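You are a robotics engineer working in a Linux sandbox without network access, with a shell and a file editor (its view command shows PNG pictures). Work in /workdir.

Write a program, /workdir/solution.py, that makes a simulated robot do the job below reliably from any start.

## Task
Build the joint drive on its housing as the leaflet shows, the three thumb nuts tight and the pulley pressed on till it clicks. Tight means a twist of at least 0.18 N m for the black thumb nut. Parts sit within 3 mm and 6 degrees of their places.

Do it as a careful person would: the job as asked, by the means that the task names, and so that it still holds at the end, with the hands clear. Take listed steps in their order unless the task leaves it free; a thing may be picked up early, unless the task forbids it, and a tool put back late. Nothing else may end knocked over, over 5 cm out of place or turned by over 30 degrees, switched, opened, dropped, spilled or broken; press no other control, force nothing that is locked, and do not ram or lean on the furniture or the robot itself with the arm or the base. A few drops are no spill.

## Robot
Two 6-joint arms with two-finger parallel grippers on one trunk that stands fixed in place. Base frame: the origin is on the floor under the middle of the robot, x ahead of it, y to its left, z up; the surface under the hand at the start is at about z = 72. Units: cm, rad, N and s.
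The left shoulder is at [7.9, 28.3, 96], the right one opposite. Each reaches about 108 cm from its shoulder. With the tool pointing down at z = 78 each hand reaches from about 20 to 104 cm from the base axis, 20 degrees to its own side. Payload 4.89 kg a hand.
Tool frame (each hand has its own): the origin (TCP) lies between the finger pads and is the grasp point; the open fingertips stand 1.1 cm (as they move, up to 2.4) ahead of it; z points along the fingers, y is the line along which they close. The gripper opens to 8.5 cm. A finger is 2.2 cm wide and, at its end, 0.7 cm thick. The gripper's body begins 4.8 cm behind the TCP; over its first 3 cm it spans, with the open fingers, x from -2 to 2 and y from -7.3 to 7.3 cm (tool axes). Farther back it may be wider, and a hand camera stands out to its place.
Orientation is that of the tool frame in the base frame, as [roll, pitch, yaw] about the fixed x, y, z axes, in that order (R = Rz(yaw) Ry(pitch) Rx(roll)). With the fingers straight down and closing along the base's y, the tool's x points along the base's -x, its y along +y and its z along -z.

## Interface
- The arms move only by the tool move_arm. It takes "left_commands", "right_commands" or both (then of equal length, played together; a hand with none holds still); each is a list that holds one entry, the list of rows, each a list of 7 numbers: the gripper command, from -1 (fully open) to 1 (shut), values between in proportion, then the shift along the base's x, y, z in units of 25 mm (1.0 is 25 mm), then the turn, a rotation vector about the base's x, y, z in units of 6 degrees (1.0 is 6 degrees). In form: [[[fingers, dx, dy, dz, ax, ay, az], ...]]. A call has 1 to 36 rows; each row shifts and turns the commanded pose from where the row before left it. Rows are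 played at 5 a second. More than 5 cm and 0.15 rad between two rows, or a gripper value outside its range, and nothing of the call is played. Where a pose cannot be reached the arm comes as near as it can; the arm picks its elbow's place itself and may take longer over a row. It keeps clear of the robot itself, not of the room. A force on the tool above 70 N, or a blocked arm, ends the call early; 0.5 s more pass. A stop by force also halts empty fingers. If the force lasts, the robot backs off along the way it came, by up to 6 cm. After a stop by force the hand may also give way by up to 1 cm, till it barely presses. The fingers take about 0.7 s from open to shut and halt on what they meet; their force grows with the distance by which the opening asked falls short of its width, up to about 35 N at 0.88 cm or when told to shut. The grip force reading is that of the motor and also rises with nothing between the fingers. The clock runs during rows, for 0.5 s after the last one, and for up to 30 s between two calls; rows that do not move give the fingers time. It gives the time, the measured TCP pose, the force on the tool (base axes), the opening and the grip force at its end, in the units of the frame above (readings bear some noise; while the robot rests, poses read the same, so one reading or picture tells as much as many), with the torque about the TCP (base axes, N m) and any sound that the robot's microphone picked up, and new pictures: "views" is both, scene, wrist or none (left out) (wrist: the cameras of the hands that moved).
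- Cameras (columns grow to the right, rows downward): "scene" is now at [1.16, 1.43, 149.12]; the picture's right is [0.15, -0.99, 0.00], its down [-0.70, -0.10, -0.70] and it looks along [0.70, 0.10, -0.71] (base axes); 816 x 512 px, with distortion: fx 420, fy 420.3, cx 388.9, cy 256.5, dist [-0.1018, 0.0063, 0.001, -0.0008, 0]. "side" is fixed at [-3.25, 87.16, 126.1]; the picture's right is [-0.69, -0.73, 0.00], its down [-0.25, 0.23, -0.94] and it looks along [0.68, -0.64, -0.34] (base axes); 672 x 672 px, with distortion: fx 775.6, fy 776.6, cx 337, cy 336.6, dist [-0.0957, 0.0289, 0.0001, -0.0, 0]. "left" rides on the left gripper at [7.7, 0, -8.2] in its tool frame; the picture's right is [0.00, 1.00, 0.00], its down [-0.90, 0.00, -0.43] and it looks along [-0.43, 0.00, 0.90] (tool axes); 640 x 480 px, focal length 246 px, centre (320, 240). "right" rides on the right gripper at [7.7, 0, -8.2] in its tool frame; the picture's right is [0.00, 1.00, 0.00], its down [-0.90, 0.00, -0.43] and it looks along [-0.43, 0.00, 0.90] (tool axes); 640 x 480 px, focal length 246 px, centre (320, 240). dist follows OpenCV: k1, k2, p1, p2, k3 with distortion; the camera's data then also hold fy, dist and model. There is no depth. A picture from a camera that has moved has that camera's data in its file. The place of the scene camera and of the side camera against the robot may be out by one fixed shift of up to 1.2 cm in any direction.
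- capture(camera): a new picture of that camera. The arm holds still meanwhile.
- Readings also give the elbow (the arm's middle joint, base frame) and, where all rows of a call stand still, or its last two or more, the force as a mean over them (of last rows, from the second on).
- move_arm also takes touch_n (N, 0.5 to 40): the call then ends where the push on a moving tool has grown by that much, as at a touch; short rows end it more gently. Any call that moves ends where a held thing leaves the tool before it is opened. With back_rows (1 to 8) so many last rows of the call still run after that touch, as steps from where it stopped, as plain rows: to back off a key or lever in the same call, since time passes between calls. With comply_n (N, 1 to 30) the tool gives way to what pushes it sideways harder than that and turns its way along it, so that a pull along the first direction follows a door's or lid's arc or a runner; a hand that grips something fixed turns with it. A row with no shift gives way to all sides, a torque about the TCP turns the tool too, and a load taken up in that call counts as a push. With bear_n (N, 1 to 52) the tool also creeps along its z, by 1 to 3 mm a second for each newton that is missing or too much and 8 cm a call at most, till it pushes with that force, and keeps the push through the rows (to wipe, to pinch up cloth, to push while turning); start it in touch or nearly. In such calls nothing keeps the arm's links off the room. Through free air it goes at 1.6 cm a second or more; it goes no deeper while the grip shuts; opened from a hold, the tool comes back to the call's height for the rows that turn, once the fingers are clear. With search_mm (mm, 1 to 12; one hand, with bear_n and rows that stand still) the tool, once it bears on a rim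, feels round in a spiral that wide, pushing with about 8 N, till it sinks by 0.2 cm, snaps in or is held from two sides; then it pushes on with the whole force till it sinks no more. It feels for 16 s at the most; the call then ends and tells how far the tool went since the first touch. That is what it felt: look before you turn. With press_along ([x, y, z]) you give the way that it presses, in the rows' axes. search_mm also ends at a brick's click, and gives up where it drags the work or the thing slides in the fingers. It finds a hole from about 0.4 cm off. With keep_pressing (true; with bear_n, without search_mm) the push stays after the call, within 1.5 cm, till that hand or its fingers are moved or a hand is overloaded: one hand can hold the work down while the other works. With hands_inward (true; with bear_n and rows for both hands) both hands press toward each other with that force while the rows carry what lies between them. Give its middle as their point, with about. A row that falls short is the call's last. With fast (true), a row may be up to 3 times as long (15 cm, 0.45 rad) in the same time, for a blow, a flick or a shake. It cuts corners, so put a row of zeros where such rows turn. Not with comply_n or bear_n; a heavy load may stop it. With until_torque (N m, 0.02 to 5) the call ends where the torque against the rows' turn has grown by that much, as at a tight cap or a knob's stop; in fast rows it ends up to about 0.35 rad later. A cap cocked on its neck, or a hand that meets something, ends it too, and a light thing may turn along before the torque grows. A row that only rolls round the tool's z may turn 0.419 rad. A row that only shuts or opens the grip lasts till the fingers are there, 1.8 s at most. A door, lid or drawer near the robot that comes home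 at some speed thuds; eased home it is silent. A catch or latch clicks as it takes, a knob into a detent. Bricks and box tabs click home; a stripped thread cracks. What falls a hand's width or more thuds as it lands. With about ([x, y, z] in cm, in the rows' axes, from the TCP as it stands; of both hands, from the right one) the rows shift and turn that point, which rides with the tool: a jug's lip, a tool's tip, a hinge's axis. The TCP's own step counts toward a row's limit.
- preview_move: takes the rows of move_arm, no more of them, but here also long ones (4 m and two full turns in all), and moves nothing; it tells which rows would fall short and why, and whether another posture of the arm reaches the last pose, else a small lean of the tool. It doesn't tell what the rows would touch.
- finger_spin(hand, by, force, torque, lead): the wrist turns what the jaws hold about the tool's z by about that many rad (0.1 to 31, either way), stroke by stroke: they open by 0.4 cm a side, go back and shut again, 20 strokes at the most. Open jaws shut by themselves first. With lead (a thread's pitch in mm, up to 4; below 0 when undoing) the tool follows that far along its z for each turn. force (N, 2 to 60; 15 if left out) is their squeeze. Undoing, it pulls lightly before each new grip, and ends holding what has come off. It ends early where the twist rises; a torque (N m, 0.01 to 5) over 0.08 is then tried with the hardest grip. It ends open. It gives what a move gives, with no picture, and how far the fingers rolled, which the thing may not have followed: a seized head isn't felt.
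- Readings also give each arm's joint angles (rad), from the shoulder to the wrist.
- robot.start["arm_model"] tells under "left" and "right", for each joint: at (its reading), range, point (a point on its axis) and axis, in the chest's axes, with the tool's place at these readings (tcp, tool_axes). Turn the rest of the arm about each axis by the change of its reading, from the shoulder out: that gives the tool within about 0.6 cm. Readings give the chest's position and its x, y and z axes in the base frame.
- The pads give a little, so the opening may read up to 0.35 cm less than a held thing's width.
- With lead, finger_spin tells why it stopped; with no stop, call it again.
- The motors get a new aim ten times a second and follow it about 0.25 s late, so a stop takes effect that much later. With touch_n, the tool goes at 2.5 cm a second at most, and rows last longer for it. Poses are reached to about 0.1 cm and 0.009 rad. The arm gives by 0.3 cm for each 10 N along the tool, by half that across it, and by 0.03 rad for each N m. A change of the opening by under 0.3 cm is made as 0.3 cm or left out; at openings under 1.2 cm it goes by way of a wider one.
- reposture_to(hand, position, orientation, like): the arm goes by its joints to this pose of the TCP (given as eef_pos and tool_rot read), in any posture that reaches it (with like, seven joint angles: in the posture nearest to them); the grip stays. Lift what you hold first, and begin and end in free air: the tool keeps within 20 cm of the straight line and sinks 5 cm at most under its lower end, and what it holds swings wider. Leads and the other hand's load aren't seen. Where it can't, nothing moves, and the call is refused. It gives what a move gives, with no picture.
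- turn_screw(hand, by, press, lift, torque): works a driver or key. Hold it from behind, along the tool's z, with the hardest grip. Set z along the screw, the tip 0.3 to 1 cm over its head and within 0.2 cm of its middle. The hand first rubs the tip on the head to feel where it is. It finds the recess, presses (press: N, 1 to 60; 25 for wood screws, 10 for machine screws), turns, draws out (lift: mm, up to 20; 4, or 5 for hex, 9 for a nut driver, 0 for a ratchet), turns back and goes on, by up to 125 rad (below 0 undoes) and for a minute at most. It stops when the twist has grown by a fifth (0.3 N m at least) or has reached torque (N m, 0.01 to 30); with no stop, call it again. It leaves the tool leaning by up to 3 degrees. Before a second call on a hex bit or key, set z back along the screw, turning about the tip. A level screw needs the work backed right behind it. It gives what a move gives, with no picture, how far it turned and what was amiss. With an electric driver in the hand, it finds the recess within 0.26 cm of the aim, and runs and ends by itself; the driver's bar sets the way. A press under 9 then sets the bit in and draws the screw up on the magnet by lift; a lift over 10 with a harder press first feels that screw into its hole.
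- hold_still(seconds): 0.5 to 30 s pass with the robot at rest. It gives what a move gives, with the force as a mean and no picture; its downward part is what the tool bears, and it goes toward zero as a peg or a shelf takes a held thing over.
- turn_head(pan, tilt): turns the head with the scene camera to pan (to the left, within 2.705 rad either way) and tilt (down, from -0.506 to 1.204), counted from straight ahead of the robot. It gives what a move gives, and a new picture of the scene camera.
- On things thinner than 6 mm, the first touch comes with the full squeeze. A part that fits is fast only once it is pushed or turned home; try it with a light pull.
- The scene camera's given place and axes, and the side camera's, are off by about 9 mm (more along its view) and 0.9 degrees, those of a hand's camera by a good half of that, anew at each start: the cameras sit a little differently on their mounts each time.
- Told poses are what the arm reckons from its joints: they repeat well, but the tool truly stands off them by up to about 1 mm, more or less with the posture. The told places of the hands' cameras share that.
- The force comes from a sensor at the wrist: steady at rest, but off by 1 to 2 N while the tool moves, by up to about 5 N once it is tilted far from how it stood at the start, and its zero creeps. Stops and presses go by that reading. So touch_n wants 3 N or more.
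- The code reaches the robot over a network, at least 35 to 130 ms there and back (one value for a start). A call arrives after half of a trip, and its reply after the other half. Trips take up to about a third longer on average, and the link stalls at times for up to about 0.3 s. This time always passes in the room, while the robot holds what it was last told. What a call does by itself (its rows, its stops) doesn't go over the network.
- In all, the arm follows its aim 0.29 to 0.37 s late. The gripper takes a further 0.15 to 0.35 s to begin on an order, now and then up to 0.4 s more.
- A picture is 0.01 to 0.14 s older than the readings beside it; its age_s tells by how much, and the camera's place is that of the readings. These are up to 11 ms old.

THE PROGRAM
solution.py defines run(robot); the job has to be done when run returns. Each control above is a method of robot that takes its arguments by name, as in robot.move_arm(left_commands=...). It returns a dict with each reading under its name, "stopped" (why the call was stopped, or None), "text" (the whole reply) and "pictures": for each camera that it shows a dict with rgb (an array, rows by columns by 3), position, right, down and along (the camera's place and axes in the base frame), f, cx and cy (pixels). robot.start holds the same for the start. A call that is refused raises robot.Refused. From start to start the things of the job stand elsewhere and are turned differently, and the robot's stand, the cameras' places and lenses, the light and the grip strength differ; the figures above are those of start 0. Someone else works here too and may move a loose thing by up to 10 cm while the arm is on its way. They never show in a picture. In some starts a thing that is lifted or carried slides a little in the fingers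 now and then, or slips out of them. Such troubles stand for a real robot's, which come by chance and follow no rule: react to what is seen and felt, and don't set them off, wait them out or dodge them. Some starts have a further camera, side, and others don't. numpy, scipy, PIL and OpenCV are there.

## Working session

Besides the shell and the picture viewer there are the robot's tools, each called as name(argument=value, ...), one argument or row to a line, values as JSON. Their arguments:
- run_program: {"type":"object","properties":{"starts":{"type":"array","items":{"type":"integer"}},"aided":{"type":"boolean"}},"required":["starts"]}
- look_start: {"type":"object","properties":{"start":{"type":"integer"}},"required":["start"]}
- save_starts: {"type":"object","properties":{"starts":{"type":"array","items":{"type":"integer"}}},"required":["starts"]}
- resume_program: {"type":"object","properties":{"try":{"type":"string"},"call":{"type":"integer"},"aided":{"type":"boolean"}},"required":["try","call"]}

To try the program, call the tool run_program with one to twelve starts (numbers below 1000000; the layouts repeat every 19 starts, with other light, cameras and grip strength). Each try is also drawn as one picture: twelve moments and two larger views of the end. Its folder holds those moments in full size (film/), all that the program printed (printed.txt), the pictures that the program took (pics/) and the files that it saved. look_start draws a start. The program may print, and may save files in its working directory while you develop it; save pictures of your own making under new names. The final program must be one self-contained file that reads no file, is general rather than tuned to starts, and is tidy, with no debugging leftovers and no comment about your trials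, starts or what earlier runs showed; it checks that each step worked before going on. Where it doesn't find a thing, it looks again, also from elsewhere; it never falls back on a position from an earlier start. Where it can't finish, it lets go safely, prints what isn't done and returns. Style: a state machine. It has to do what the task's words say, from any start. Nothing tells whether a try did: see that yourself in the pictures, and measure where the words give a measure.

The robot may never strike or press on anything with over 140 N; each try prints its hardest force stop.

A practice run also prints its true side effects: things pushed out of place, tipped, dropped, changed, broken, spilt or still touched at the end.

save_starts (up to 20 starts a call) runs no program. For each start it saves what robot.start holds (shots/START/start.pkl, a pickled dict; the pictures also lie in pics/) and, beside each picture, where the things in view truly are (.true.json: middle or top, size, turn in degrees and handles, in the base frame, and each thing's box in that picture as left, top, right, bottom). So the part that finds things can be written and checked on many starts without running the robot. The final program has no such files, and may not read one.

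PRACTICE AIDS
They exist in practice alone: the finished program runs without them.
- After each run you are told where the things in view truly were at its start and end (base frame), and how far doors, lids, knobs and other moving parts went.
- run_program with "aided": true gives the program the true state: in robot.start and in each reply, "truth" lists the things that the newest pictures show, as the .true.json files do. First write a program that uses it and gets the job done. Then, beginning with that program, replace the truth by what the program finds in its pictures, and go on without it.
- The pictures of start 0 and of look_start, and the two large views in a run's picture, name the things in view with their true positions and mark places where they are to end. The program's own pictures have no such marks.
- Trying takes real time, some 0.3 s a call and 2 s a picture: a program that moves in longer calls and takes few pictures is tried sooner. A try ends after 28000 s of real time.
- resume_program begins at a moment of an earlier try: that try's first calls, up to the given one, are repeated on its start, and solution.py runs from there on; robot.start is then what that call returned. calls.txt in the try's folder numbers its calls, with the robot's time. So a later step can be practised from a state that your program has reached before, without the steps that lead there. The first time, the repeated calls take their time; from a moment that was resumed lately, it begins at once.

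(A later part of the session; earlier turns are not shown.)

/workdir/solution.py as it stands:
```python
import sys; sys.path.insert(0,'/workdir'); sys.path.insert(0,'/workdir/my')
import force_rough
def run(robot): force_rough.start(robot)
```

run_program(
  starts=[1007,5,12],
  aided=true,
)

```text
start 1007: the program ran to its end; ended at 962 s after 491 calls; force stops 0; side effects: none; picture: runs/029_start1007/film.png
truly, at the start (base frame, cm): drive housing middle [80.3, 8.4, 76.6], turned 123.0 degrees; brass cam middle [93.2, 16.6, 72.5], turned 74.0 degrees; ball bearing middle [70.6, -30.3, 72.5], turned -66.0 degrees; orange lobed disc middle [80.4, -9.9, 73.1], turned 87.0 degrees; steel pin middle [97.7, 10.6, 73.2], turned 93.0 degrees; steel pin middle [68.6, 18.7, 73.2], turned 86.0 degrees; steel pin middle [63.3, 7.7, 73.2], turned -54.0 degrees; steel pin middle [69.6, 36.2, 73.2], turned 62.0 degrees; steel pin middle [67.8, 40.1, 73.2], turned -109.0 degrees; steel pin middle [89.6, 20.0, 73.2], turned 152.0 degrees; steel pin middle [93.5, 13.3, 73.2], turned 73.0 degrees; blue output flange middle [94.7, -20.3, 74.1], turned 49.0 degrees; white cover middle [92.3, 33.0, 72.9], turned -118.0 degrees; black thumb nut middle [92.0, 6.8, 73.0], turned -7.0 degrees; black thumb nut middle [76.6, -17.1, 73.0], turned 0.0 degrees; black thumb nut middle [71.8, -4.7, 73.0], turned -33.0 degrees
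truly, at the end (base frame, cm): drive housing middle [80.5, 8.3, 76.6], turned 119.0 degrees; brass cam middle [81.0, 8.9, 78.0], turned 119.0 degrees; ball bearing middle [81.0, 8.9, 78.0], turned -51.0 degrees; orange lobed disc middle [81.0, 8.9, 78.6], turned 118.0 degrees; steel pin middle [78.2, 6.0, 77.9], turned 113.0 degrees; steel pin middle [79.2, 12.2, 77.9], turned 129.0 degrees; steel pin middle [77.2, 9.4, 77.9], turned -51.0 degrees; steel pin middle [85.0, 9.7, 77.9], turned 52.0 degrees; steel pin middle [84.4, 6.3, 77.9], turned -146.0 degrees; steel pin middle [82.7, 12.3, 77.9], turned 115.0 degrees; steel pin middle [81.3, 4.7, 77.9], turned 63.0 degrees; blue output flange middle [81.2, 8.7, 80.6], turned 58.0 degrees; white cover middle [82.4, 8.0, 80.6], turned -121.0 degrees; black thumb nut middle [81.3, 14.4, 81.4], turned 70.0 degrees; black thumb nut middle [76.1, 5.9, 81.4], turned -30.0 degrees; black thumb nut middle [86.0, 5.7, 81.4], turned -78.0 degrees
t 962.3 real 2634 calls 491 | nut tightened to 0.34 N m | nut tightened to 0.38 N m | nut tightened to 0.32 N m | the joint drive is built

start 5: the program ran to its end; ended at 1166 s after 594 calls; force stops 0; side effects: none; picture: runs/029_start5/film.png
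truly, at the start (base frame, cm): drive housing middle [74.9, 10.0, 76.6], turned -90.0 degrees; brass cam middle [54.3, -18.4, 72.5], turned 40.0 degrees; ball bearing middle [81.3, -2.2, 72.5], turned 94.0 degrees; orange lobed disc middle [90.3, 17.0, 73.1], turned 114.0 degrees; steel pin middle [67.8, 43.7, 73.2], turned 86.0 degrees; steel pin middle [87.8, 25.1, 73.2], turned 92.0 degrees; steel pin middle [76.2, 0.0, 73.2], turned -139.0 degrees; steel pin middle [65.3, 15.8, 73.2], turned 172.0 degrees; steel pin middle [73.6, 26.3, 73.2], turned -117.0 degrees; steel pin middle [70.0, 18.6, 73.2], turned 36.0 degrees; steel pin middle [79.0, 26.5, 73.2], turned 71.0 degrees; blue output flange middle [84.9, -19.0, 74.1], turned 47.0 degrees; white cover middle [80.5, 36.4, 72.9], turned -74.0 degrees; black thumb nut middle [64.5, -3.3, 73.0], turned -82.0 degrees; black thumb nut middle [89.2, 6.3, 73.0], turned 83.0 degrees; black thumb nut middle [73.7, -32.8, 73.0], turned -26.0 degrees
truly, at the end (base frame, cm): drive housing middle [74.7, 10.3, 76.6], turned -85.0 degrees; brass cam middle [73.9, 9.9, 78.0], turned -84.0 degrees; ball bearing middle [74.0, 9.9, 78.0], turned 90.0 degrees; orange lobed disc middle [74.0, 10.0, 78.6], turned 96.0 degrees; steel pin middle [77.7, 11.4, 77.9], turned 50.0 degrees; steel pin middle [71.0, 7.5, 77.9], turned 34.0 degrees; steel pin middle [70.0, 10.8, 77.9], turned -91.0 degrees; steel pin middle [75.3, 14.0, 77.9], turned 175.0 degrees; steel pin middle [74.3, 6.3, 77.9], turned -112.0 degrees; steel pin middle [77.2, 8.0, 77.9], turned 3.0 degrees; steel pin middle [71.9, 13.6, 77.9], turned 32.0 degrees; blue output flange middle [73.9, 10.2, 80.6], turned 35.0 degrees; white cover middle [75.3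, 10.4, 80.6], turned -85.0 degrees; black thumb nut middle [70.7, 14.9, 81.4], turned -118.0 degrees; black thumb nut middle [71.5, 5.1, 81.4], turned 9.0 degrees; black thumb nut middle [79.6, 10.7, 81.4], turned -38.0 degrees
t 1165.7 real 2471 calls 594 | setback: the cam has slid in the fingers | nut tightened to 0.31 N m | nut tightened to 0.38 N m | nut tightened to 0.38 N m | the joint drive is built

start 12: the program ran to its end; ended at 581 s after 327 calls; force stops 0; side effects: none; picture: runs/029_start12/film.png
truly, at the start (base frame, cm): drive housing middle [82.3, 5.3, 76.6], turned -167.0 degrees; brass cam middle [66.6, 4.1, 72.5], turned 13.0 degrees; ball bearing middle [67.1, -14.3, 72.5], turned 24.0 degrees; orange lobed disc middle [91.9, -19.0, 73.1], turned -159.0 degrees; steel pin middle [70.7, 36.4, 73.2], turned 49.0 degrees; steel pin middle [61.3, 18.4, 73.2], turned -93.0 degrees; steel pin middle [80.6, 16.0, 73.2], turned -23.0 degrees; steel pin middle [81.7, -9.5, 73.2], turned -4.0 degrees; steel pin middle [64.0, 21.9, 73.2], turned -128.0 degrees; steel pin middle [72.7, 15.1, 73.2], turned -76.0 degrees; steel pin middle [71.0, 5.0, 73.2], turned -170.0 degrees; blue output flange middle [81.8, -18.7, 74.1], turned -169.0 degrees; white cover middle [85.7, 31.4, 72.9], turned -109.0 degrees; black thumb nut middle [64.6, -6.0, 73.0], turned -17.0 degrees; black thumb nut middle [90.2, -10.8, 73.0], turned 124.0 degrees; black thumb nut middle [59.4, -11.5, 73.0], turned -110.0 degrees
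truly, at the end (base frame, cm): drive housing middle [82.3, 5.3, 76.6], turned -167.0 degrees; brass cam middle [81.9, 5.9, 78.0], turned -163.0 degrees; ball bearing middle [81.8, 5.9, 78.0], turned 17.0 degrees; orange lobed disc middle [81.9, 5.9, 78.6], turned -169.0 degrees; steel pin middle [82.2, 10.0, 77.9], turned 36.0 degrees; steel pin middle [78.2, 5.1, 77.9], turned -104.0 degrees; steel pin middle [80.4, 2.5, 77.9], turned -4.0 degrees; steel pin middle [83.8, 2.4, 77.9], turned -64.0 degrees; steel pin middle [79.0, 8.6, 77.9], turned -128.0 degrees; steel pin middle [86.0, 5.1, 77.9], turned -74.0 degrees; steel pin middle [85.3, 8.5, 77.9], turned -103.0 degrees; blue output flange middle [81.8, -18.7, 74.1], turned -169.0 degrees; white cover middle [85.7, 31.4, 72.9], turned -109.0 degrees; black thumb nut middle [64.6, -6.0, 73.0], turned -17.0 degrees; black thumb nut middle [90.2, -10.8, 73.0], turned 124.0 degrees; black thumb nut middle [59.4, -11.5, 73.0], turned -110.0 degrees
t 581.0 real 739 calls 327 | setback: the disc slipped out of the fingers | setback: the disc slipped out of the fingers | setback: no disc was found that can be taken | setback: no disc was found that can be taken | setback: no disc was found that can be taken | setback: no disc was found that can be taken | setback: no disc was found that can be taken | setback: no disc was found that can be taken | setback: no disc was found that can be taken | not done: mounting disc, flange, cover, nut, nut, nut, pulley; tightening 3 nuts
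```

```bash
cd /workdir && cp my/final_027.py solution.py; grep -n "disc" runs/029_start12/log.txt | head -40; awk '/== look .* disc/{f=1} f{print}' runs/029_start12/log.txt | grep -v "^    > \(pin\|lying\|nut\|leaning\|upturned\|still\)" | cut -c1-230 | head -130
```

```text
42:    > disc [ 91.6 -19. ] 91.89 -19.03 72.05 y20.7 0.82
136:    > disc [ 91.6 -19. ] 91.91 -19.03 72.05 y20.7 0.79
374:    > still disc [ 91.91 -19.03] 91.98 -19.02 72.05 y20.8 0.99
400:== look (after call 194) real 480 at 18:03 disc
403:    0197_look_disc.vw tool-eef [-0.04 -0.01  0.02] aim-eef [ 0.04  0.02 -0.02]
404:    > top disc [ 91.91 -19.03] 91.82 -19.04 72.05 y20.2 0.89
406:== pick (after call 197) real 492 at 18:03 disc
410:    0201_pick_disc.vw tool-eef [ 0.02 -0.   -0.01] aim-eef [ 0.01  0.   -0.08]
411:    > held disc [-0.03 -0.    3.69] -0.03 0.00 3.72 y-179.9 0.96
412:== carry (after call 201) real 502 at 18:04 disc
414:PRINT setback: the disc slipped out of the fingers
415:== recover (after call 202) real 507 at 18:04 disc
416:== set_down (after call 202) real 507 at 18:04 disc
418:PRINT setback: the disc slipped out of the fingers
419:== recover (after call 203) real 512 at 18:04 disc
422:== survey (after call 205) real 515 at 18:04 disc
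424:    0207_survey_disc.vw tool-eef [0.   0.02 0.  ] aim-eef [-0.03  0.06  0.01]
426:    0209_survey_disc.vw tool-eef [-0.   -0.01  0.01] aim-eef [-0.01 -0.01 -0.03]
428:    0211_survey_disc.vw tool-eef [ 0.01 -0.01 -0.02] aim-eef [ 0.02  0.03 -0.01]
430:    0213_survey_disc.vw tool-eef [0.01 0.01 0.01] aim-eef [0.01 0.01 0.  ]
433:    0216_survey_disc.vw tool-eef [0.01 0.   0.02] aim-eef [ 0.02  0.06 -0.02]
435:    0218_survey_disc.vw tool-eef [0.03 0.   0.01] aim-eef [ 0.02  0.05 -0.02]
437:    0220_survey_disc.vw tool-eef [-0.01  0.03 -0.  ] aim-eef [ 0.01  0.06 -0.02]
439:    0222_survey_disc.vw tool-eef [0.01 0.02 0.01] aim-eef [ 0.03  0.   -0.03]
440:== recognise (after call 222) real 559 at 18:05 disc
443:    > disc [ 91.82 -19.04] 93.15 -18.35 72.05 y34.1 0.02
449:== choose (after call 222) real 561 at 18:05 disc
450:PRINT setback: no disc was found that can be taken
451:== survey (after call 222) real 561 at 18:05 disc
453:    0224_survey_disc.vw tool-eef [0.   0.01 0.02] aim-eef [ 0.06 -0.06  0.06]
455:    0226_survey_disc.vw tool-eef [-0.02  0.01  0.03] aim-eef [ 0.06 -0.02 -0.01]
457:    0228_survey_disc.vw tool-eef [0.01 0.01 0.01] aim-eef [-0.02 -0.05 -0.01]
459:    0230_survey_disc.vw tool-eef [0.02 0.   0.01] aim-eef [-0.02 -0.02  0.  ]
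462:    0233_survey_disc.vw tool-eef [-0.01 -0.02  0.01] aim-eef [-0.03  0.01 -0.02]
464:    0235_survey_disc.vw tool-eef [ 0.02 -0.01 -0.  ] aim-eef [-0.03  0.04  0.02]
466:    0237_survey_disc.vw tool-eef [ 0.02 -0.01 -0.03] aim-eef [0.01 0.06 0.01]
468:    0239_survey_disc.vw tool-eef [-0.02 -0.    0.02] aim-eef [-0.02  0.    0.01]
469:== recognise (after call 239) real 585 at 18:05 disc
477:== choose (after call 239) real 586 at 18:05 disc
478:PRINT setback: no disc was found that can be taken
== look (after call 194) real 480 at 18:03 disc
  #195 t359.0 l n22  [42.95, 51.98, 99.98] yaw -0.2 F [0.0, -0.4, -0.4] T 0.01 w 1.84 
  #196 t364.1 r n22  [95.29, -12.16, 80.31] yaw 63.7 F [-0.6, 0.2, 0.8] T -0.05 w 8.53 
    0197_look_disc.vw tool-eef [-0.04 -0.01  0.02] aim-eef [ 0.04  0.02 -0.02]
    > top disc [ 91.91 -19.03] 91.82 -19.04 72.05 y20.2 0.89
== pick (after call 197) real 492 at 18:03 disc
  #198 t367.3 r n10  [91.76, -19.08, 77.44] yaw 20.4 F [0.6, 0.2, 0.3] T 0.01 w 7.24 
  #199 t368.8 r n4 {'touch_n': 6} [91.79, -19.06, 75.68] yaw 20.5 F [0.0, 0.2, 0.1] T 0.01 w 7.24 
  #200 t370.8 r n1  [91.8, -19.05, 75.73] yaw 20.5 F [0.4, 0.1, 3.2] T 0.02 w 5.4 
    0201_pick_disc.vw tool-eef [ 0.02 -0.   -0.01] aim-eef [ 0.01  0.   -0.08]
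    > held disc [-0.03 -0.    3.69] -0.03 0.00 3.72 y-179.9 0.96
== carry (after call 201) real 502 at 18:04 disc
  #202 t373.8 r n11  [81.76, 5.91, 85.9] yaw 12.8 F [0.7, 0.1, -0.1] T 0.0 w 3.28 stopped in row 11 (right hand): the held thing left the tool; the commanded pose is now the measured one
PRINT setback: the disc slipped out of the fingers
== recover (after call 202) real 507 at 18:04 disc
== set_down (after call 202) real 507 at 18:04 disc
  #203 t376.5 r n10  [70.94, -13.53, 80.3] yaw 22.4 F [0.3, 0.0, 0.4] T 0.0 w 0.0 
PRINT setback: the disc slipped out of the fingers
== recover (after call 203) real 512 at 18:04 disc
  #204 t377.8 r n1  [70.94, -13.52, 80.3] yaw 22.4 F [0.2, 0.2, 0.4] T 0.0 w 1.3 
  #205 t379.4 r n5  [70.94, -13.51, 84.29] yaw 22.4 F [-0.4, -0.3, -0.3] T -0.01 w 1.3 
== survey (after call 205) real 515 at 18:04 disc
  #206 t381.7 r n8  [65.04, -27.08, 95.04] yaw 0.2 F [0.4, 0.2, -0.2] T 0.01 w 8.5 
    0207_survey_disc.vw tool-eef [0.   0.02 0.  ] aim-eef [-0.03  0.06  0.01]
  #208 t384.5 r n10  [65.01, -4.99, 95.09] yaw 0.1 F [0.3, 0.1, -0.3] T 0.0 w 8.5 
    0209_survey_disc.vw tool-eef [-0.   -0.01  0.01] aim-eef [-0.01 -0.01 -0.03]
  #210 t387.0 r n9  [84.98, -5.04, 95.06] yaw 0.1 F [-0.1, 0.3, 0.1] T 0.01 w 8.5 
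    0211_survey_disc.vw tool-eef [ 0.01 -0.01 -0.02] aim-eef [ 0.02  0.03 -0.01]
  #212 t389.8 r n10  [84.99, -27.01, 95.05] yaw 0.2 F [0.4, 0.6, 0.3] T 0.01 w 8.5 
    0213_survey_disc.vw tool-eef [0.01 0.01 0.01] aim-eef [0.01 0.01 0.  ]
  #214 t394.0 r n17  [43.01, -52.02, 99.97] yaw 0.1 F [0.6, 0.0, -0.2] T 0.0 w 8.5 
  #215 t398.3 l n13  [64.98, 26.92, 95.07] yaw -0.3 F [-0.2, -0.3, -0.3] T 0.01 w 8.53 
    0216_survey_disc.vw tool-eef [0.01 0.   0.02] aim-eef [ 0.02  0.06 -0.02]
  #217 t401.0 l n10  [64.97, 4.94, 95.08] yaw -0.3 F [0.4, 0.0, -0.3] T 0.0 w 8.53 
    0218_survey_disc.vw tool-eef [0.03 0.   0.01] aim-eef [ 0.02  0.05 -0.02]
  #219 t403.7 l n9  [84.99, 4.92, 95.08] yaw -0.3 F [0.2, 0.2, -0.5] T 0.0 w 8.53 
    0220_survey_disc.vw tool-eef [-0.01  0.03 -0.  ] aim-eef [ 0.01  0.06 -0.02]
  #221 t406.5 l n10  [84.96, 27.0, 95.09] yaw -0.3 F [-0.1, -0.1, -0.1] T 0.0 w 8.53 
    0222_survey_disc.vw tool-eef [0.01 0.02 0.01] aim-eef [ 0.03  0.   -0.03]
== recognise (after call 222) real 559 at 18:05 disc
    > housing 0 82.16 6.01 72.01 y-167.2 0.83
    > cover [84.2 31.8] 84.28 31.84 72.05 y11.5 0.86
    > disc [ 91.82 -19.04] 93.15 -18.35 72.05 y34.1 0.02
    > flange [ 81.8 -18.6] 81.81 -18.75 72.05 y11.0 0.79
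    > pulley [69.8 -1.4] 69.94 -1.43 72.05 y0.0 0.86
== choose (after call 222) real 561 at 18:05 disc
PRINT setback: no disc was found that can be taken
== survey (after call 222) real 561 at 18:05 disc
  #223 t411.4 l n11  [62.93, 42.07, 99.97] yaw -0.2 F [0.1, -0.1, 0.2] T 0.0 w 8.53 
    0224_survey_disc.vw tool-eef [0.   0.01 0.02] aim-eef [ 0.06 -0.06  0.06]
  #225 t414.1 l n10  [62.93, 20.02, 100.06] yaw 0.3 F [0.5, 0.3, -0.3] T -0.02 w 8.53 
    0226_survey_disc.vw tool-eef [-0.02  0.01  0.03] aim-eef [ 0.06 -0.02 -0.01]
  #227 t416.7 l n9  [83.02, 20.06, 100.06] yaw 0.3 F [0.4, -0.4, -0.3] T 0.0 w 8.53 
    0228_survey_disc.vw tool-eef [0.01 0.01 0.01] aim-eef [-0.02 -0.05 -0.01]
  #229 t419.5 l n10  [83.02, 42.03, 100.05] yaw -0.3 F [0.3, -0.4, -0.3] T 0.0 w 8.53 
    0230_survey_disc.vw tool-eef [0.02 0.   0.01] aim-eef [-0.02 -0.02  0.  ]
  #231 t423.2 l n15  [43.04, 51.97, 99.93] yaw 0.2 F [-0.2, -0.1, -0.4] T -0.01 w 8.53 
  #232 t425.9 r n10  [63.04, -42.01, 100.08] yaw 0.1 F [0.0, 0.1, -0.6] T 0.0 w 8.5 
    0233_survey_disc.vw tool-eef [-0.01 -0.02  0.01] aim-eef [-0.03  0.01 -0.02]
  #234 t428.7 r n10  [63.04, -20.05, 100.03] yaw 0.1 F [0.1, 0.6, -0.1] T 0.01 w 8.5 
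    0235_survey_disc.vw tool-eef [ 0.02 -0.01 -0.  ] aim-eef [-0.03  0.04  0.02]
  #236 t431.2 r n9  [82.99, -20.07, 100.04] yaw 0.1 F [0.0, 0.2, 0.1] T 0.0 w 8.5 
    0237_survey_disc.vw tool-eef [ 0.02 -0.01 -0.03] aim-eef [0.01 0.06 0.01]
  #238 t434.0 r n10  [83.02, -42.0, 100.04] yaw 0.2 F [0.2, 0.2, 0.3] T 0.01 w 8.5 
    0239_survey_disc.vw tool-eef [-0.02 -0.    0.02] aim-eef [-0.02  0.    0.01]
== recognise (after call 239) real 585 at 18:05 disc
    > housing 0 82.19 6.03 72.07 y-167.6 0.72
    > cover [84.2 31.8] 84.35 31.83 72.05 y11.3 0.84
    > flange [ 81.8 -18.8] 81.79 -18.72 72.05 y11.2 0.83
    > pulley [70.  -1.4] 69.98 -1.44 72.05 y0.0 0.76
== choose (after call 239) real 586 at 18:05 disc
PRINT setback: no disc was found that can be taken
== survey (after call 239) real 586 at 18:05 disc
  #240 t438.3 r n9  [66.01, -33.04, 98.05] yaw 0.1 F [0.6, 0.2, -0.4] T 0.0 w 8.5 
    0241_survey_disc.vw tool-eef [-0.01  0.01  0.01] aim-eef [-0.01  0.03  0.  ]
  #242 t441.1 r n10  [66.05, -11.03, 98.05] yaw 0.2 F [0.3, -0.4, -0.1] T 0.01 w 8.5 
    0243_survey_disc.vw tool-eef [0.02 0.   0.01] aim-eef [-0.04  0.02  0.  ]
  #244 t443.6 r n9  [85.97, -11.05, 98.02] yaw 0.1 F [0.7, -0.3, -0.3] T 0.01 w 8.5 
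    0245_survey_disc.vw tool-eef [ 0.01 -0.   -0.02] aim-eef [0.02 0.04 0.02]
  #246 t446.4 r n10  [85.99, -33.03, 98.11] yaw 0.1 F [0.2, 0.5, -0.3] T 0.0 w 8.5 
    0247_survey_disc.vw tool-eef [-0.02 -0.02  0.02] aim-eef [ 0.01  0.02 -0.05]
  #248 t450.6 r n17  [43.05, -52.06, 99.93] yaw 0.1 F [0.0, -0.2, -0.4] T 0.0 w 8.5 
  #249 t453.7 l n12  [66.0, 33.0, 98.05] yaw 0.2 F [0.0, 0.4, 0.1] T 0.0 w 8.53 
    0250_survey_disc.vw tool-eef [-0.01  0.01  0.01] aim-eef [0. 0. 0.]
  #251 t456.4 l n10  [65.99, 11.0, 98.06] yaw 0.2 F [0.2, 0.3, 0.1] T 0.0 w 8.53 
    0252_survey_disc.vw tool-eef [0.05 0.01 0.  ] aim-eef [ 0.01  0.   -0.01]
  #253 t459.0 l n9  [85.98, 11.05, 98.04] yaw 0.2 F [-0.1, -0.4, -0.1] T 0.0 w 8.53 
    0254_survey_disc.vw tool-eef [-0.  0.  0.] aim-eef [ 0.02 -0.04  0.01]
  #255 t461.8 l n10  [85.97, 32.99, 98.05] yaw 0.2 F [0.1, -0.4, 0.2] T 0.0 w 8.53 
    0256_survey_disc.vw tool-eef [0.01 0.02 0.  ] aim-eef [0.02 0.01 0.  ]
== recognise (after call 256) real 613 at 18:05 disc
    > housing 0 82.14 6.03 72.03 y-167.2 0.95
    > cover [84.2 31.8] 84.30 31.81 72.05 y11.4 0.81
    > flange [ 81.8 -18.6] 81.78 -18.73 72.05 y11.2 0.88
    > pulley [69.8 -1.4] 69.96 -1.44 72.05 y0.0 0.82
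== choose (after call 256) real 615 at 18:06 disc
PRINT setback: no disc was found that can be taken
== survey (after call 256) real 615 at 18:06 disc
  #257 t466.6 l n11  [60.98, 38.07, 95.08] yaw -0.3 F [0.4, 0.0, -0.5] T -0.01 w 8.53 
    0258_survey_disc.vw tool-eef [0.02 0.01 0.02] aim-eef [ 0.02 -0.06 -0.02]
  #259 t469.4 l n10  [60.97, 16.08, 95.04] yaw -0.4 F [0.1, -0.2, 0.0] T 0.0 w 8.53 
    0260_survey_disc.vw tool-eef [-0.01  0.01 -0.  ] aim-eef [ 0.02 -0.06  0.01]
  #261 t471.9 l n9  [80.91, 16.08, 95.04] yaw -0.4 F [0.4, 0.0, -0.2] T 0.0 w 8.53 
    0262_survey_disc.vw tool-eef [ 0.    0.   -0.02] aim-eef [ 0.07 -0.06  0.01]
  #263 t474.7 l n10  [80.96, 38.06, 95.09] yaw 0.1 F [-0.2, -0.1, -0.1] T -0.01 w 8.53 
    0264_survey_disc.vw tool-eef [ 0.04 -0.01  0.04] aim-eef [ 0.03 -0.05 -0.03]
  #265 t478.5 l n15  [42.95, 52.1, 99.96] yaw 0.1 F [0.2, -0.1, -0.5] T 0.0 w 8.53 
  #266 t481.2 r n10  [61.01, -38.04, 95.1] yaw 0.1 F [0.1, -0.2, -0.5] T -0.01 w 8.5 
    0267_survey_disc.vw tool-eef [ 0.03 -0.01  0.03] aim-eef [-0.01  0.03 -0.04]
  #268 t483.9 r n10  [61.05, -16.07, 95.04] yaw 0.1 F [0.6, 0.0, -0.3] T 0.0 w 8.5 
    0269_survey_disc.vw tool-eef [ 0.   -0.01  0.  ] aim-eef [-0.04  0.06  0.01]
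  #270 t486.5 r n9  [80.95, -16.12, 95.08] yaw 0.1 F [0.4, -0.4, -0.2] T 0.0 w 8.5 
    0271_survey_disc.vw tool-eef [-0.08  0.01  0.03] aim-eef [ 0.04  0.1  -0.02]
  #272 t489.3 r n10  [81.05, -38.09, 95.02] yaw 0.1 F [0.2, -0.4, 0.2] T 0.01 w 8.5 
    0273_survey_disc.vw tool-eef [ 0.01  0.03 -0.01] aim-eef [-0.04  0.07  0.02]
== recognise (after call 273) real 640 at 18:06 disc
    > housing 0 82.18 6.01 72.03 y-167.3 0.89
    > cover [84.2 31.8] 84.33 31.84 72.05 y11.3 0.80
    > flange [ 81.8 -18.8] 81.81 -18.70 72.05 y11.2 0.78
    > pulley [70.  -1.4] 69.98 -1.44 72.05 y0.0 0.82
== choose (after call 273) real 642 at 18:06 disc
PRINT setback: no disc was found that can be taken
== survey (after call 273) real 642 at 18:06 disc
  #274 t493.8 r n9  [64.94, -27.03, 95.06] yaw 0.1 F [0.3, -0.3, 0.1] T 0.0 w 8.5 
    0275_survey_disc.vw tool-eef [-0.  0.  0.] aim-eef [ 0.05  0.02 -0.01]
  #276 t496.6 r n10  [64.93, -5.06, 95.02] yaw 0.1 F [0.1, 0.0, -0.3] T -0.01 w 8.5 
    0277_survey_disc.vw tool-eef [-0.   -0.01 -0.01] aim-eef [0.06 0.05 0.02]
  #278 t499.2 r n9  [85.01, -5.08, 95.05] yaw 0.1 F [0.5, 0.1, -0.1] T 0.0 w 8.5 
    0279_survey_disc.vw tool-eef [-0.    0.01  0.  ] aim-eef [-0.01  0.06  0.  ]
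  #280 t501.9 r n10  [84.99, -27.05, 95.03] yaw 0.1 F [0.5, -0.1, 0.0] T 0.0 w 8.5 
```

```bash
cd /workdir && for f in runs/0[12]*/log.txt; do grep -H -B8 "left the tool" $f | grep -E "left the tool|^.*-== (carry|set_down|insert|pick)" | tail -3 | cut -c1-200; done; ls runs | wc -l; ls runs | cut -c1-3 | uniq -c | tail -14; grep -l "slipped" runs/027*/printed.txt
```

```text
runs/022_start40/log.txt:  #126 t232.5 r n15  [77.56, -3.58, 86.06] yaw 99.7 F [-0.3, 0.3, 0.1] T 0.0 w 0.0 stopped in row 11 (right hand): the held thing left the tool; the commanded pose is now the 
runs/022_start40/log.txt-== pick (after call 232) real 645 at 13:48 disc
runs/022_start40/log.txt:  #235 t426.8 l n1  [89.56, 3.51, 76.57] yaw -43.7 F [0.5, 1.1, 4.1] T 0.01 w 0.0 stopped in row 1 (left hand): the held thing left the tool; the commanded pose is now the mea
runs/023_start20/log.txt-== pick (after call 188) real 565 at 14:46 pin
runs/023_start20/log.txt-== carry (after call 192) real 572 at 14:46 pin
runs/023_start20/log.txt:  #193 t367.1 l n10  [87.11, 10.11, 84.93] yaw -22.7 F [0.3, 0.8, 0.1] T -0.01 w 0.0 heard: thud | stopped in row 10 (left hand): the held thing left the tool; the commanded p
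runs/025_start75/log.txt-== pick (after call 96) real 187 at 15:29 pin
runs/025_start75/log.txt-== carry (after call 100) real 193 at 15:29 pin
runs/025_start75/log.txt:  #101 t187.4 r n9  [70.77, 2.41, 83.19] yaw 17.3 F [0.7, 0.0, 0.2] T 0.0 w 0.0 stopped in row 4 (right hand): the held thing left the tool; the commanded pose is now the meas
runs/029_start12/log.txt-== pick (after call 197) real 492 at 18:03 disc
runs/029_start12/log.txt-== carry (after call 201) real 502 at 18:04 disc
runs/029_start12/log.txt:  #202 t373.8 r n11  [81.76, 5.91, 85.9] yaw 12.8 F [0.7, 0.1, -0.1] T 0.0 w 3.28 stopped in row 11 (right hand): the held thing left the tool; the commanded pose is now the m
97
      1 015
      1 016
      1 017
      1 018
      8 019
      2 020
      4 021
      8 022
      8 023
      8 024
     12 025
     12 026
     12 027
      3 029
```

```bash
cd /workdir && cat src/30_vision.py; grep -H "has slid" runs/0[2]*/log.txt | cut -c1-120
```

```text
# ---------------------------------------------------------------- fitting shapes to pictures

OPPONENT = np.array([[1 / 3, 1, -0.5], [1 / 3, -1, -0.5], [1 / 3, 0, 1]], np.float32)
ANY_SCALE = np.array([0.6, 2.0, 1.3], np.float32)

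Thing = namedtuple("Thing", "shape pose")
Fit = namedtuple("Fit", "pose score")


def apart(one, other):
    return np.linalg.norm(one.pose[:2, 3] - other.pose[:2, 3])


def columns_of(things):
    """The columns of upright things, in the base frame."""
    return np.concatenate([np.zeros((0, 5))] + [
        np.c_[apply(pose, shape.columns[:, :3] * [1, 1, 0])[:, :2], shape.columns[:, 2:] + [0, pose[2, 3], pose[2, 3]]]
        for shape, pose in things])


def unhidden(tool, opening, eye, points, columns):
    """Which points neither the fingers nor columns hide from a hand camera."""
    if len(points) == 0:
        return np.zeros(0, bool)
    corners = np.vstack([points, eye])[:, :2]
    reach = columns[:, 2:3] + 0.1
    near = ((columns[:, :2] + reach > corners.min(0)) & (columns[:, :2] - reach < corners.max(0))).all(1)
    to_tool = inv(tool)
    return ~(hits_boxes(finger_boxes(opening), apply(to_tool, eye), apply(to_tool, points))
             | hits_columns(columns[near], eye, points, 0, 0.985, 0.1))


def camera_pose(picture):
    axes = np.c_[picture["right"], picture["down"], picture["along"]]
    return frame(picture["position"], Rotation.from_matrix(axes).as_rotvec())


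def wood_colour(rgb):
    pixels = rgb[::4, ::4].reshape(-1, 3)
    warmth = (pixels[:, 0] - pixels[:, 2]) / (pixels.sum(1) + 1)
    wooden = pixels[(warmth > 0.09) & (warmth < 0.3) & (pixels.sum(1) > 250)]
    return np.median(wooden if len(wooden) else pixels + 1, 0)


def pick_out(image, pixels):
    """An image's values at pixels, which come as rows of (column, row) pairs."""
    return cv2.remap(image, pixels.astype(np.float32), None, cv2.INTER_LINEAR)


class View:
    """A hand camera's picture, balanced on the bench's wood, with the poses of the tool and of the camera."""

    def __init__(self, picture, mount, opening, correction):
        rgb = picture["rgb"].astype(np.float32)
        self.balanced = cv2.GaussianBlur(rgb, (0, 0), 0.6) / wood_colour(rgb)
        self.colours = self.balanced @ OPPONENT
        self.focal, self.centre = picture["f"], np.array([picture["cx"], picture["cy"]])
        self.told = camera_pose(picture)
        self.tool = self.told @ inv(mount)
        self.opening = opening
        self.correct(correction)

    def correct(self, correction):
        self.camera = self.told @ correction
        self.eye = self.camera[:3, 3]

    def project(self, points):
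        local = (points - self.eye) @ self.camera[:3, :3]
        return self.centre + self.focal * local[..., :2] / np.maximum(local[..., 2:], 0.1)

    def shows(self, points, others=()):
        """Which points are in the picture and hidden neither by the fingers nor by other things."""
        pixels = self.project(points)
        inside = ((pixels > 4) & (pixels < np.array(self.colours.shape[1::-1]) - 5)).all(1)
        return inside & unhidden(self.tool, self.opening, self.eye, points, columns_of(others))

    def edges(self, shape, pose, others=()):
        """A shape's visible edge samples: points in its own frame, their pixels, outward normals and tints."""
        points, along, outward, tints = shape.edges(apply(inv(pose), self.eye))
        seen = self.shows(apply(pose, points), others)
        points, along, outward, tints = points[seen], along[seen], outward[seen], tints[seen]
        pixels, ahead, out = (self.project(apply(pose, points + 0.02 * way)) for way in (0, along, outward))
        normals = unit(ahead - pixels)[:, ::-1] * [1, -1]
        return points, pixels, normals * np.sign((normals * (out - pixels)).sum(1))[:, None], tints

    def match(self, shape, pose, others, span):
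        """Finds each edge sample in the picture within span pixels: points, found pixels, normals, weights."""
        points, pixels, normals, tints = self.edges(shape, pose, others)
        if len(points) == 0:
            return points, pixels, normals, np.zeros(0)
        steps = np.arange(-span - 1.5, span + 1.51, 0.25)
        profile = pick_out(self.colours, pixels[:, None] + steps[:, None] * normals[:, None])
        fall = contrast(-4 * ndimage.gaussian_filter1d(profile, 2.0, axis=1, order=1), tints)
        best = 6 + (fall * np.exp(-0.5 * (steps / span) ** 2))[:, 6:-6].argmax(1)
        rows = np.arange(len(points))
        for _ in range(3):
            before, peak, after = (fall[rows, best + k] for k in (-1, 0, 1))
            best += np.sign(after - before).astype(int) * (np.maximum(after, before) > peak)
        before, peak, after = (fall[rows, best + k] for k in (-1, 0, 1))
        between = np.clip(0.5 * (before - after) / np.minimum(before - 2 * peak + after, -1e-9), -0.5, 0.5)
        found = pixels + (steps[best] + 0.25 * between)[:, None] * normals
        return points, found, normals, np.clip((peak / (profile[rows, best, 0] + 0.3) - 0.012) / 0.04, 0, 1)


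def contrast(difference, tints):
    """How well colour differences (inside less outside; samples by places by 3) agree with the samples' tints."""
    tinted = (difference * tints[:, None]).sum(-1)
    return np.where(tints.any(1)[:, None], tinted, np.linalg.norm(difference * ANY_SCALE, axis=-1))


def refine(views, shape, pose, spread, others=(), spans=(5, 3, 2, 1.5)):
    """Fits a shape to the edges in views; spread is how far it may differ in shift and in turn (base axes)."""
    spread = np.array(spread, float) * [1, 1, 1, 1, 1, bool(shape.symmetry) or tilt_of(pose) > 1]
    free = np.flatnonzero(spread)
    change = np.zeros(6)

    def errors(by):
        trial = stepped(pose, by)
        return np.concatenate([((view.project(apply(trial, points)) - found) * normals).sum(1)
                               for view, (points, found, normals, _) in zip(views, matches)])

    for span in spans:
        matches = [view.match(shape, stepped(pose, change), others, span) for view in views]
        strength = np.concatenate([match[3] for match in matches])
        if len(strength) < 8:
            return Fit(pose, 0.0)
        for _ in range(5):
            error = errors(change)
            slope = np.stack([(errors(change + 1e-4 * np.eye(6)[k]) - error) / 1e-4 for k in free], 1)
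            weight = strength / (1 + (error / (0.3 * span)) ** 2)
            prior = 1 / spread[free] ** 2
            change[free] -= np.linalg.solve(slope.T @ (weight[:, None] * slope) + np.diag(prior),
                                            slope.T @ (weight * error) + prior * change[free])
    return Fit(stepped(pose, change), float(np.mean(strength * (np.abs(errors(change)) < 0.9))))


def sweep(view, shape, pose, reach, others=(), period=0.0):
    """The pose within reach of a guess, turned by up to a period, where a shape's edges show the most contrast."""
    step = max(1.6 * np.linalg.norm(pose[:3, 3] - view.eye) / view.focal, reach / 30)
    count = int(np.clip(period * shape.radius / (3 * step), 4, 60)) if period else 1
    best, best_pose = -np.inf, pose
    grid = np.arange(-round(reach / step), round(reach / step) + 1) * step
    shifts = np.stack([*np.meshgrid(grid, grid), np.zeros((len(grid),) * 2)], -1).reshape(-1, 3)
    for yaw in np.arange(count) * period / count:
        turned = turned_by(pose, yaw)
        points, _, normals, tints = view.edges(shape, turned, others)
        if len(points) < 8:
            continue
        keep = np.linspace(0, len(points) - 1, min(len(points), 120)).astype(int)
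        pixels = view.project(apply(turned, points[keep])[:, None] + shifts)
        inside, outside = (pick_out(view.colours, pixels + side * normals[keep, None]) for side in (-1.5, 1.5))
        agreement = np.tanh(contrast(inside - outside, tints[keep]) / (inside[..., 0] + 0.3) / 0.15).mean(0)
        if agreement.max() > best:
            best, best_pose = agreement.max(), frame(shifts[agreement.argmax()]) @ turned
    return best_pose


def fit_uncalibrated(view, pose, any_yaw):
    """Fits the housing near a pose, allowing for a camera's unknown offset. Its posts and holes repeat in turns."""
    shape = SHAPES["housing"]
    spread = (2, 2, 1, 0.02, 0.02, 0.3)
    fits = [refine([view], shape, sweep(view, shape, pose, 2.5), spread)]
    if any_yaw:
        rough = refine([view], shape, sweep(view, shape, pose, 2.5, period=TAU), spread).pose
        fits += [refine([view], shape, turned_by(rough, yaw), spread, spans=(3, 1.5)) for yaw in turns(21)]
    return max(fits, key=lambda fit: fit.score)


def calibrate(views, poses):
    """The camera's offset on its mount and the housing's pose, from views and the housing's fit in each."""
    housing = SHAPES["housing"]
    matches = [view.match(housing, pose, (), 1.5) for view, pose in zip(views, poses)]

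    def errors(values):
        pose, correction = upright(*values[6:]), frame(values[:3], values[3:6])
        result = [values[:3] / 1.5, values[3:6] / 0.03]
        for view, (points, found, normals, strength) in zip(views, matches):
            view.correct(correction)
            result.append(((view.project(apply(pose, points)) - found) * normals).sum(1) * strength)
        return np.concatenate(result)

    best = least_squares(errors, np.r_[np.zeros(6), poses[0][:3, 3], yaw_of(poses[0])], loss="soft_l1", f_scale=0.3).x
    return frame(best[:3], best[3:6]), upright(*best[6:]), float(np.median(np.abs(errors(best))))
runs/020_start11/log.txt:PRINT setback: the nut has slid in the fingers
runs/021_start13/log.txt:PRINT setback: the cam has slid in the fingers
runs/021_start8/log.txt:PRINT setback: the pin has slid in the fingers
runs/025_start67/log.txt:PRINT setback: the nut has slid in the fingers
runs/025_start73/log.txt:PRINT setback: the pin has slid in the fingers
runs/029_start5/log.txt:PRINT setback: the cam has slid in the fingers
```

```bash
cd /workdir && grep -E "^== (look|tighten|finish|spin|release)" runs/029_start1007/log.txt | grep -vE "release.* pin" | cut -c1-90 | head -60; grep -A12 "left the tool" runs/022_start40/log.txt | head -30 | cut -c1-160; grep -E "lying pin" runs/022_start40/log.txt runs/023_start20/log.txt runs/025_start75/log.txt | grep "top " | cut -c1-140
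```

```text
== look (after call 34) real 76 at 17:57 cam
== release (after call 44) real 100 at 17:57 cam
== look (after call 47) real 105 at 17:57 bearing
== release (after call 58) real 129 at 17:57 bearing
== look (after call 61) real 135 at 17:57 pin
== look (after call 74) real 161 at 17:58 pin
== look (after call 88) real 189 at 17:58 pin
== look (after call 101) real 215 at 17:59 pin
== look (after call 114) real 240 at 17:59 pin
== look (after call 127) real 272 at 18:00 pin
== look (after call 157) real 356 at 18:01 pin
== look (after call 169) real 397 at 18:02 pin
== look (after call 182) real 432 at 18:02 disc
== release (after call 192) real 469 at 18:03 disc
== look (after call 195) real 475 at 18:03 flange
== release (after call 206) real 519 at 18:04 flange
== look (after call 209) real 525 at 18:04 cover
== release (after call 220) real 569 at 18:05 cover
== look (after call 223) real 575 at 18:05 nut
== spin (after call 233) real 598 at 18:05 nut
== release (after call 258) real 846 at 18:09 nut
== look (after call 261) real 853 at 18:09 nut
== spin (after call 272) real 890 at 18:10 nut
== release (after call 297) real 1129 at 18:14 nut
== look (after call 317) real 1169 at 18:15 nut
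== look (after call 328) real 1196 at 18:15 nut
== spin (after call 338) real 1220 at 18:16 nut
== release (after call 363) real 1563 at 18:21 nut
== tighten (after call 366) real 1573 at 18:21 nut
== tighten (after call 393) real 1844 at 18:26 nut
== tighten (after call 420) real 2203 at 18:32 nut
== look (after call 463) real 2547 at 18:38 pulley
== look (after call 474) real 2574 at 18:38 pulley
== release (after call 485) real 2615 at 18:39 pulley
== finish (after call 488) real 2627 at 18:39 pulley
  #126 t232.5 r n15  [77.56, -3.58, 86.06] yaw 99.7 F [-0.3, 0.3, 0.1] T 0.0 w 0.0 stopped in row 11 (right hand): the held thing left the tool; the commanded p
PRINT setback: the pin slipped out of the fingers
== recover (after call 126) real 411 at 13:44 pin
  #127 t233.8 r n3  [77.52, -3.6, 90.02] yaw 99.5 F [-0.5, 0.2, -0.4] T -0.01 w 0.0 
== survey (after call 127) real 414 at 13:44 pin
  #128 t238.6 r n16  [60.99, -38.06, 95.11] yaw 0.1 F [-0.1, 0.5, -0.4] T 0.0 w 8.53 
    0129_survey_pin.vw tool-eef [ 0.02  0.   -0.06] aim-eef [0.01 0.05 0.02]
  #130 t241.4 r n10  [61.01, -16.03, 95.13] yaw 0.2 F [0.3, -0.9, 0.2] T 0.0 w 8.53 
    0131_survey_pin.vw tool-eef [-0.01 -0.   -0.05] aim-eef [-0.01  0.02  0.  ]
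  #132 t244.0 r n9  [80.94, -16.04, 95.15] yaw 0.1 F [-0.6, 0.1, 0.2] T -0.01 w 8.53 
    0133_survey_pin.vw tool-eef [ 0.03 -0.01 -0.02] aim-eef [ 0.05  0.03 -0.01]
  #134 t246.8 r n10  [80.98, -38.06, 95.11] yaw 0.2 F [-0.7, 0.6, -0.2] T -0.01 w 8.53 
    0135_survey_pin.vw tool-eef [ 0.01  0.01 -0.09] aim-eef [0.02 0.05 0.02]
--
  #235 t426.8 l n1  [89.56, 3.51, 76.57] yaw -43.7 F [0.5, 1.1, 4.1] T 0.01 w 0.0 stopped in row 1 (left hand): the held thing left the tool; the commanded pose
  #236 t428.5 l n1  [89.54, 3.49, 76.62] yaw -43.7 F [0.9, 0.2, 0.6] T 0.0 w 1.27 
  #237 t429.7 l n3  [89.53, 3.49, 78.04] yaw -43.7 F [0.6, 0.5, -0.5] T 0.01 w 1.27 
PRINT setback: the disc isn't between the fingers
== survey (after call 237) real 656 at 13:48 disc
  #238 t433.6 l n16  [65.99, 33.01, 98.12] yaw -0.1 F [0.2, 0.0, -0.3] T 0.02 w 8.53 
    0239_survey_disc.vw tool-eef [-0.01  0.    0.02] aim-eef [ 0.01 -0.01  0.01]
  #240 t436.4 l n10  [66.04, 10.95, 98.17] yaw -0.1 F [0.0, -0.6, -0.9] T 0.01 w 8.53 
    0241_survey_disc.vw tool-eef [-0.03  0.05  0.02] aim-eef [-0.03  0.04 -0.03]
  #242 t439.0 l n9  [86.01, 11.02, 98.19] yaw -0.1 F [0.1, 0.3, -0.8] T 0.01 w 8.53 
    0243_survey_disc.vw tool-eef [-0.01  0.05  0.03] aim-eef [-0.01 -0.02 -0.04]
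  #244 t441.8 l n10  [85.99, 32.97, 98.1] yaw -0.1 F [0.3, -0.5, -0.8] T 0.0 w 8.53 
    0245_survey_disc.vw tool-eef [-0.04  0.03  0.03] aim-eef [0.01 0.02 0.03]
runs/022_start40/log.txt:    > top lying pin [76.79 -0.25] 76.69 -0.68 72.14 y-13.4 0.50
```

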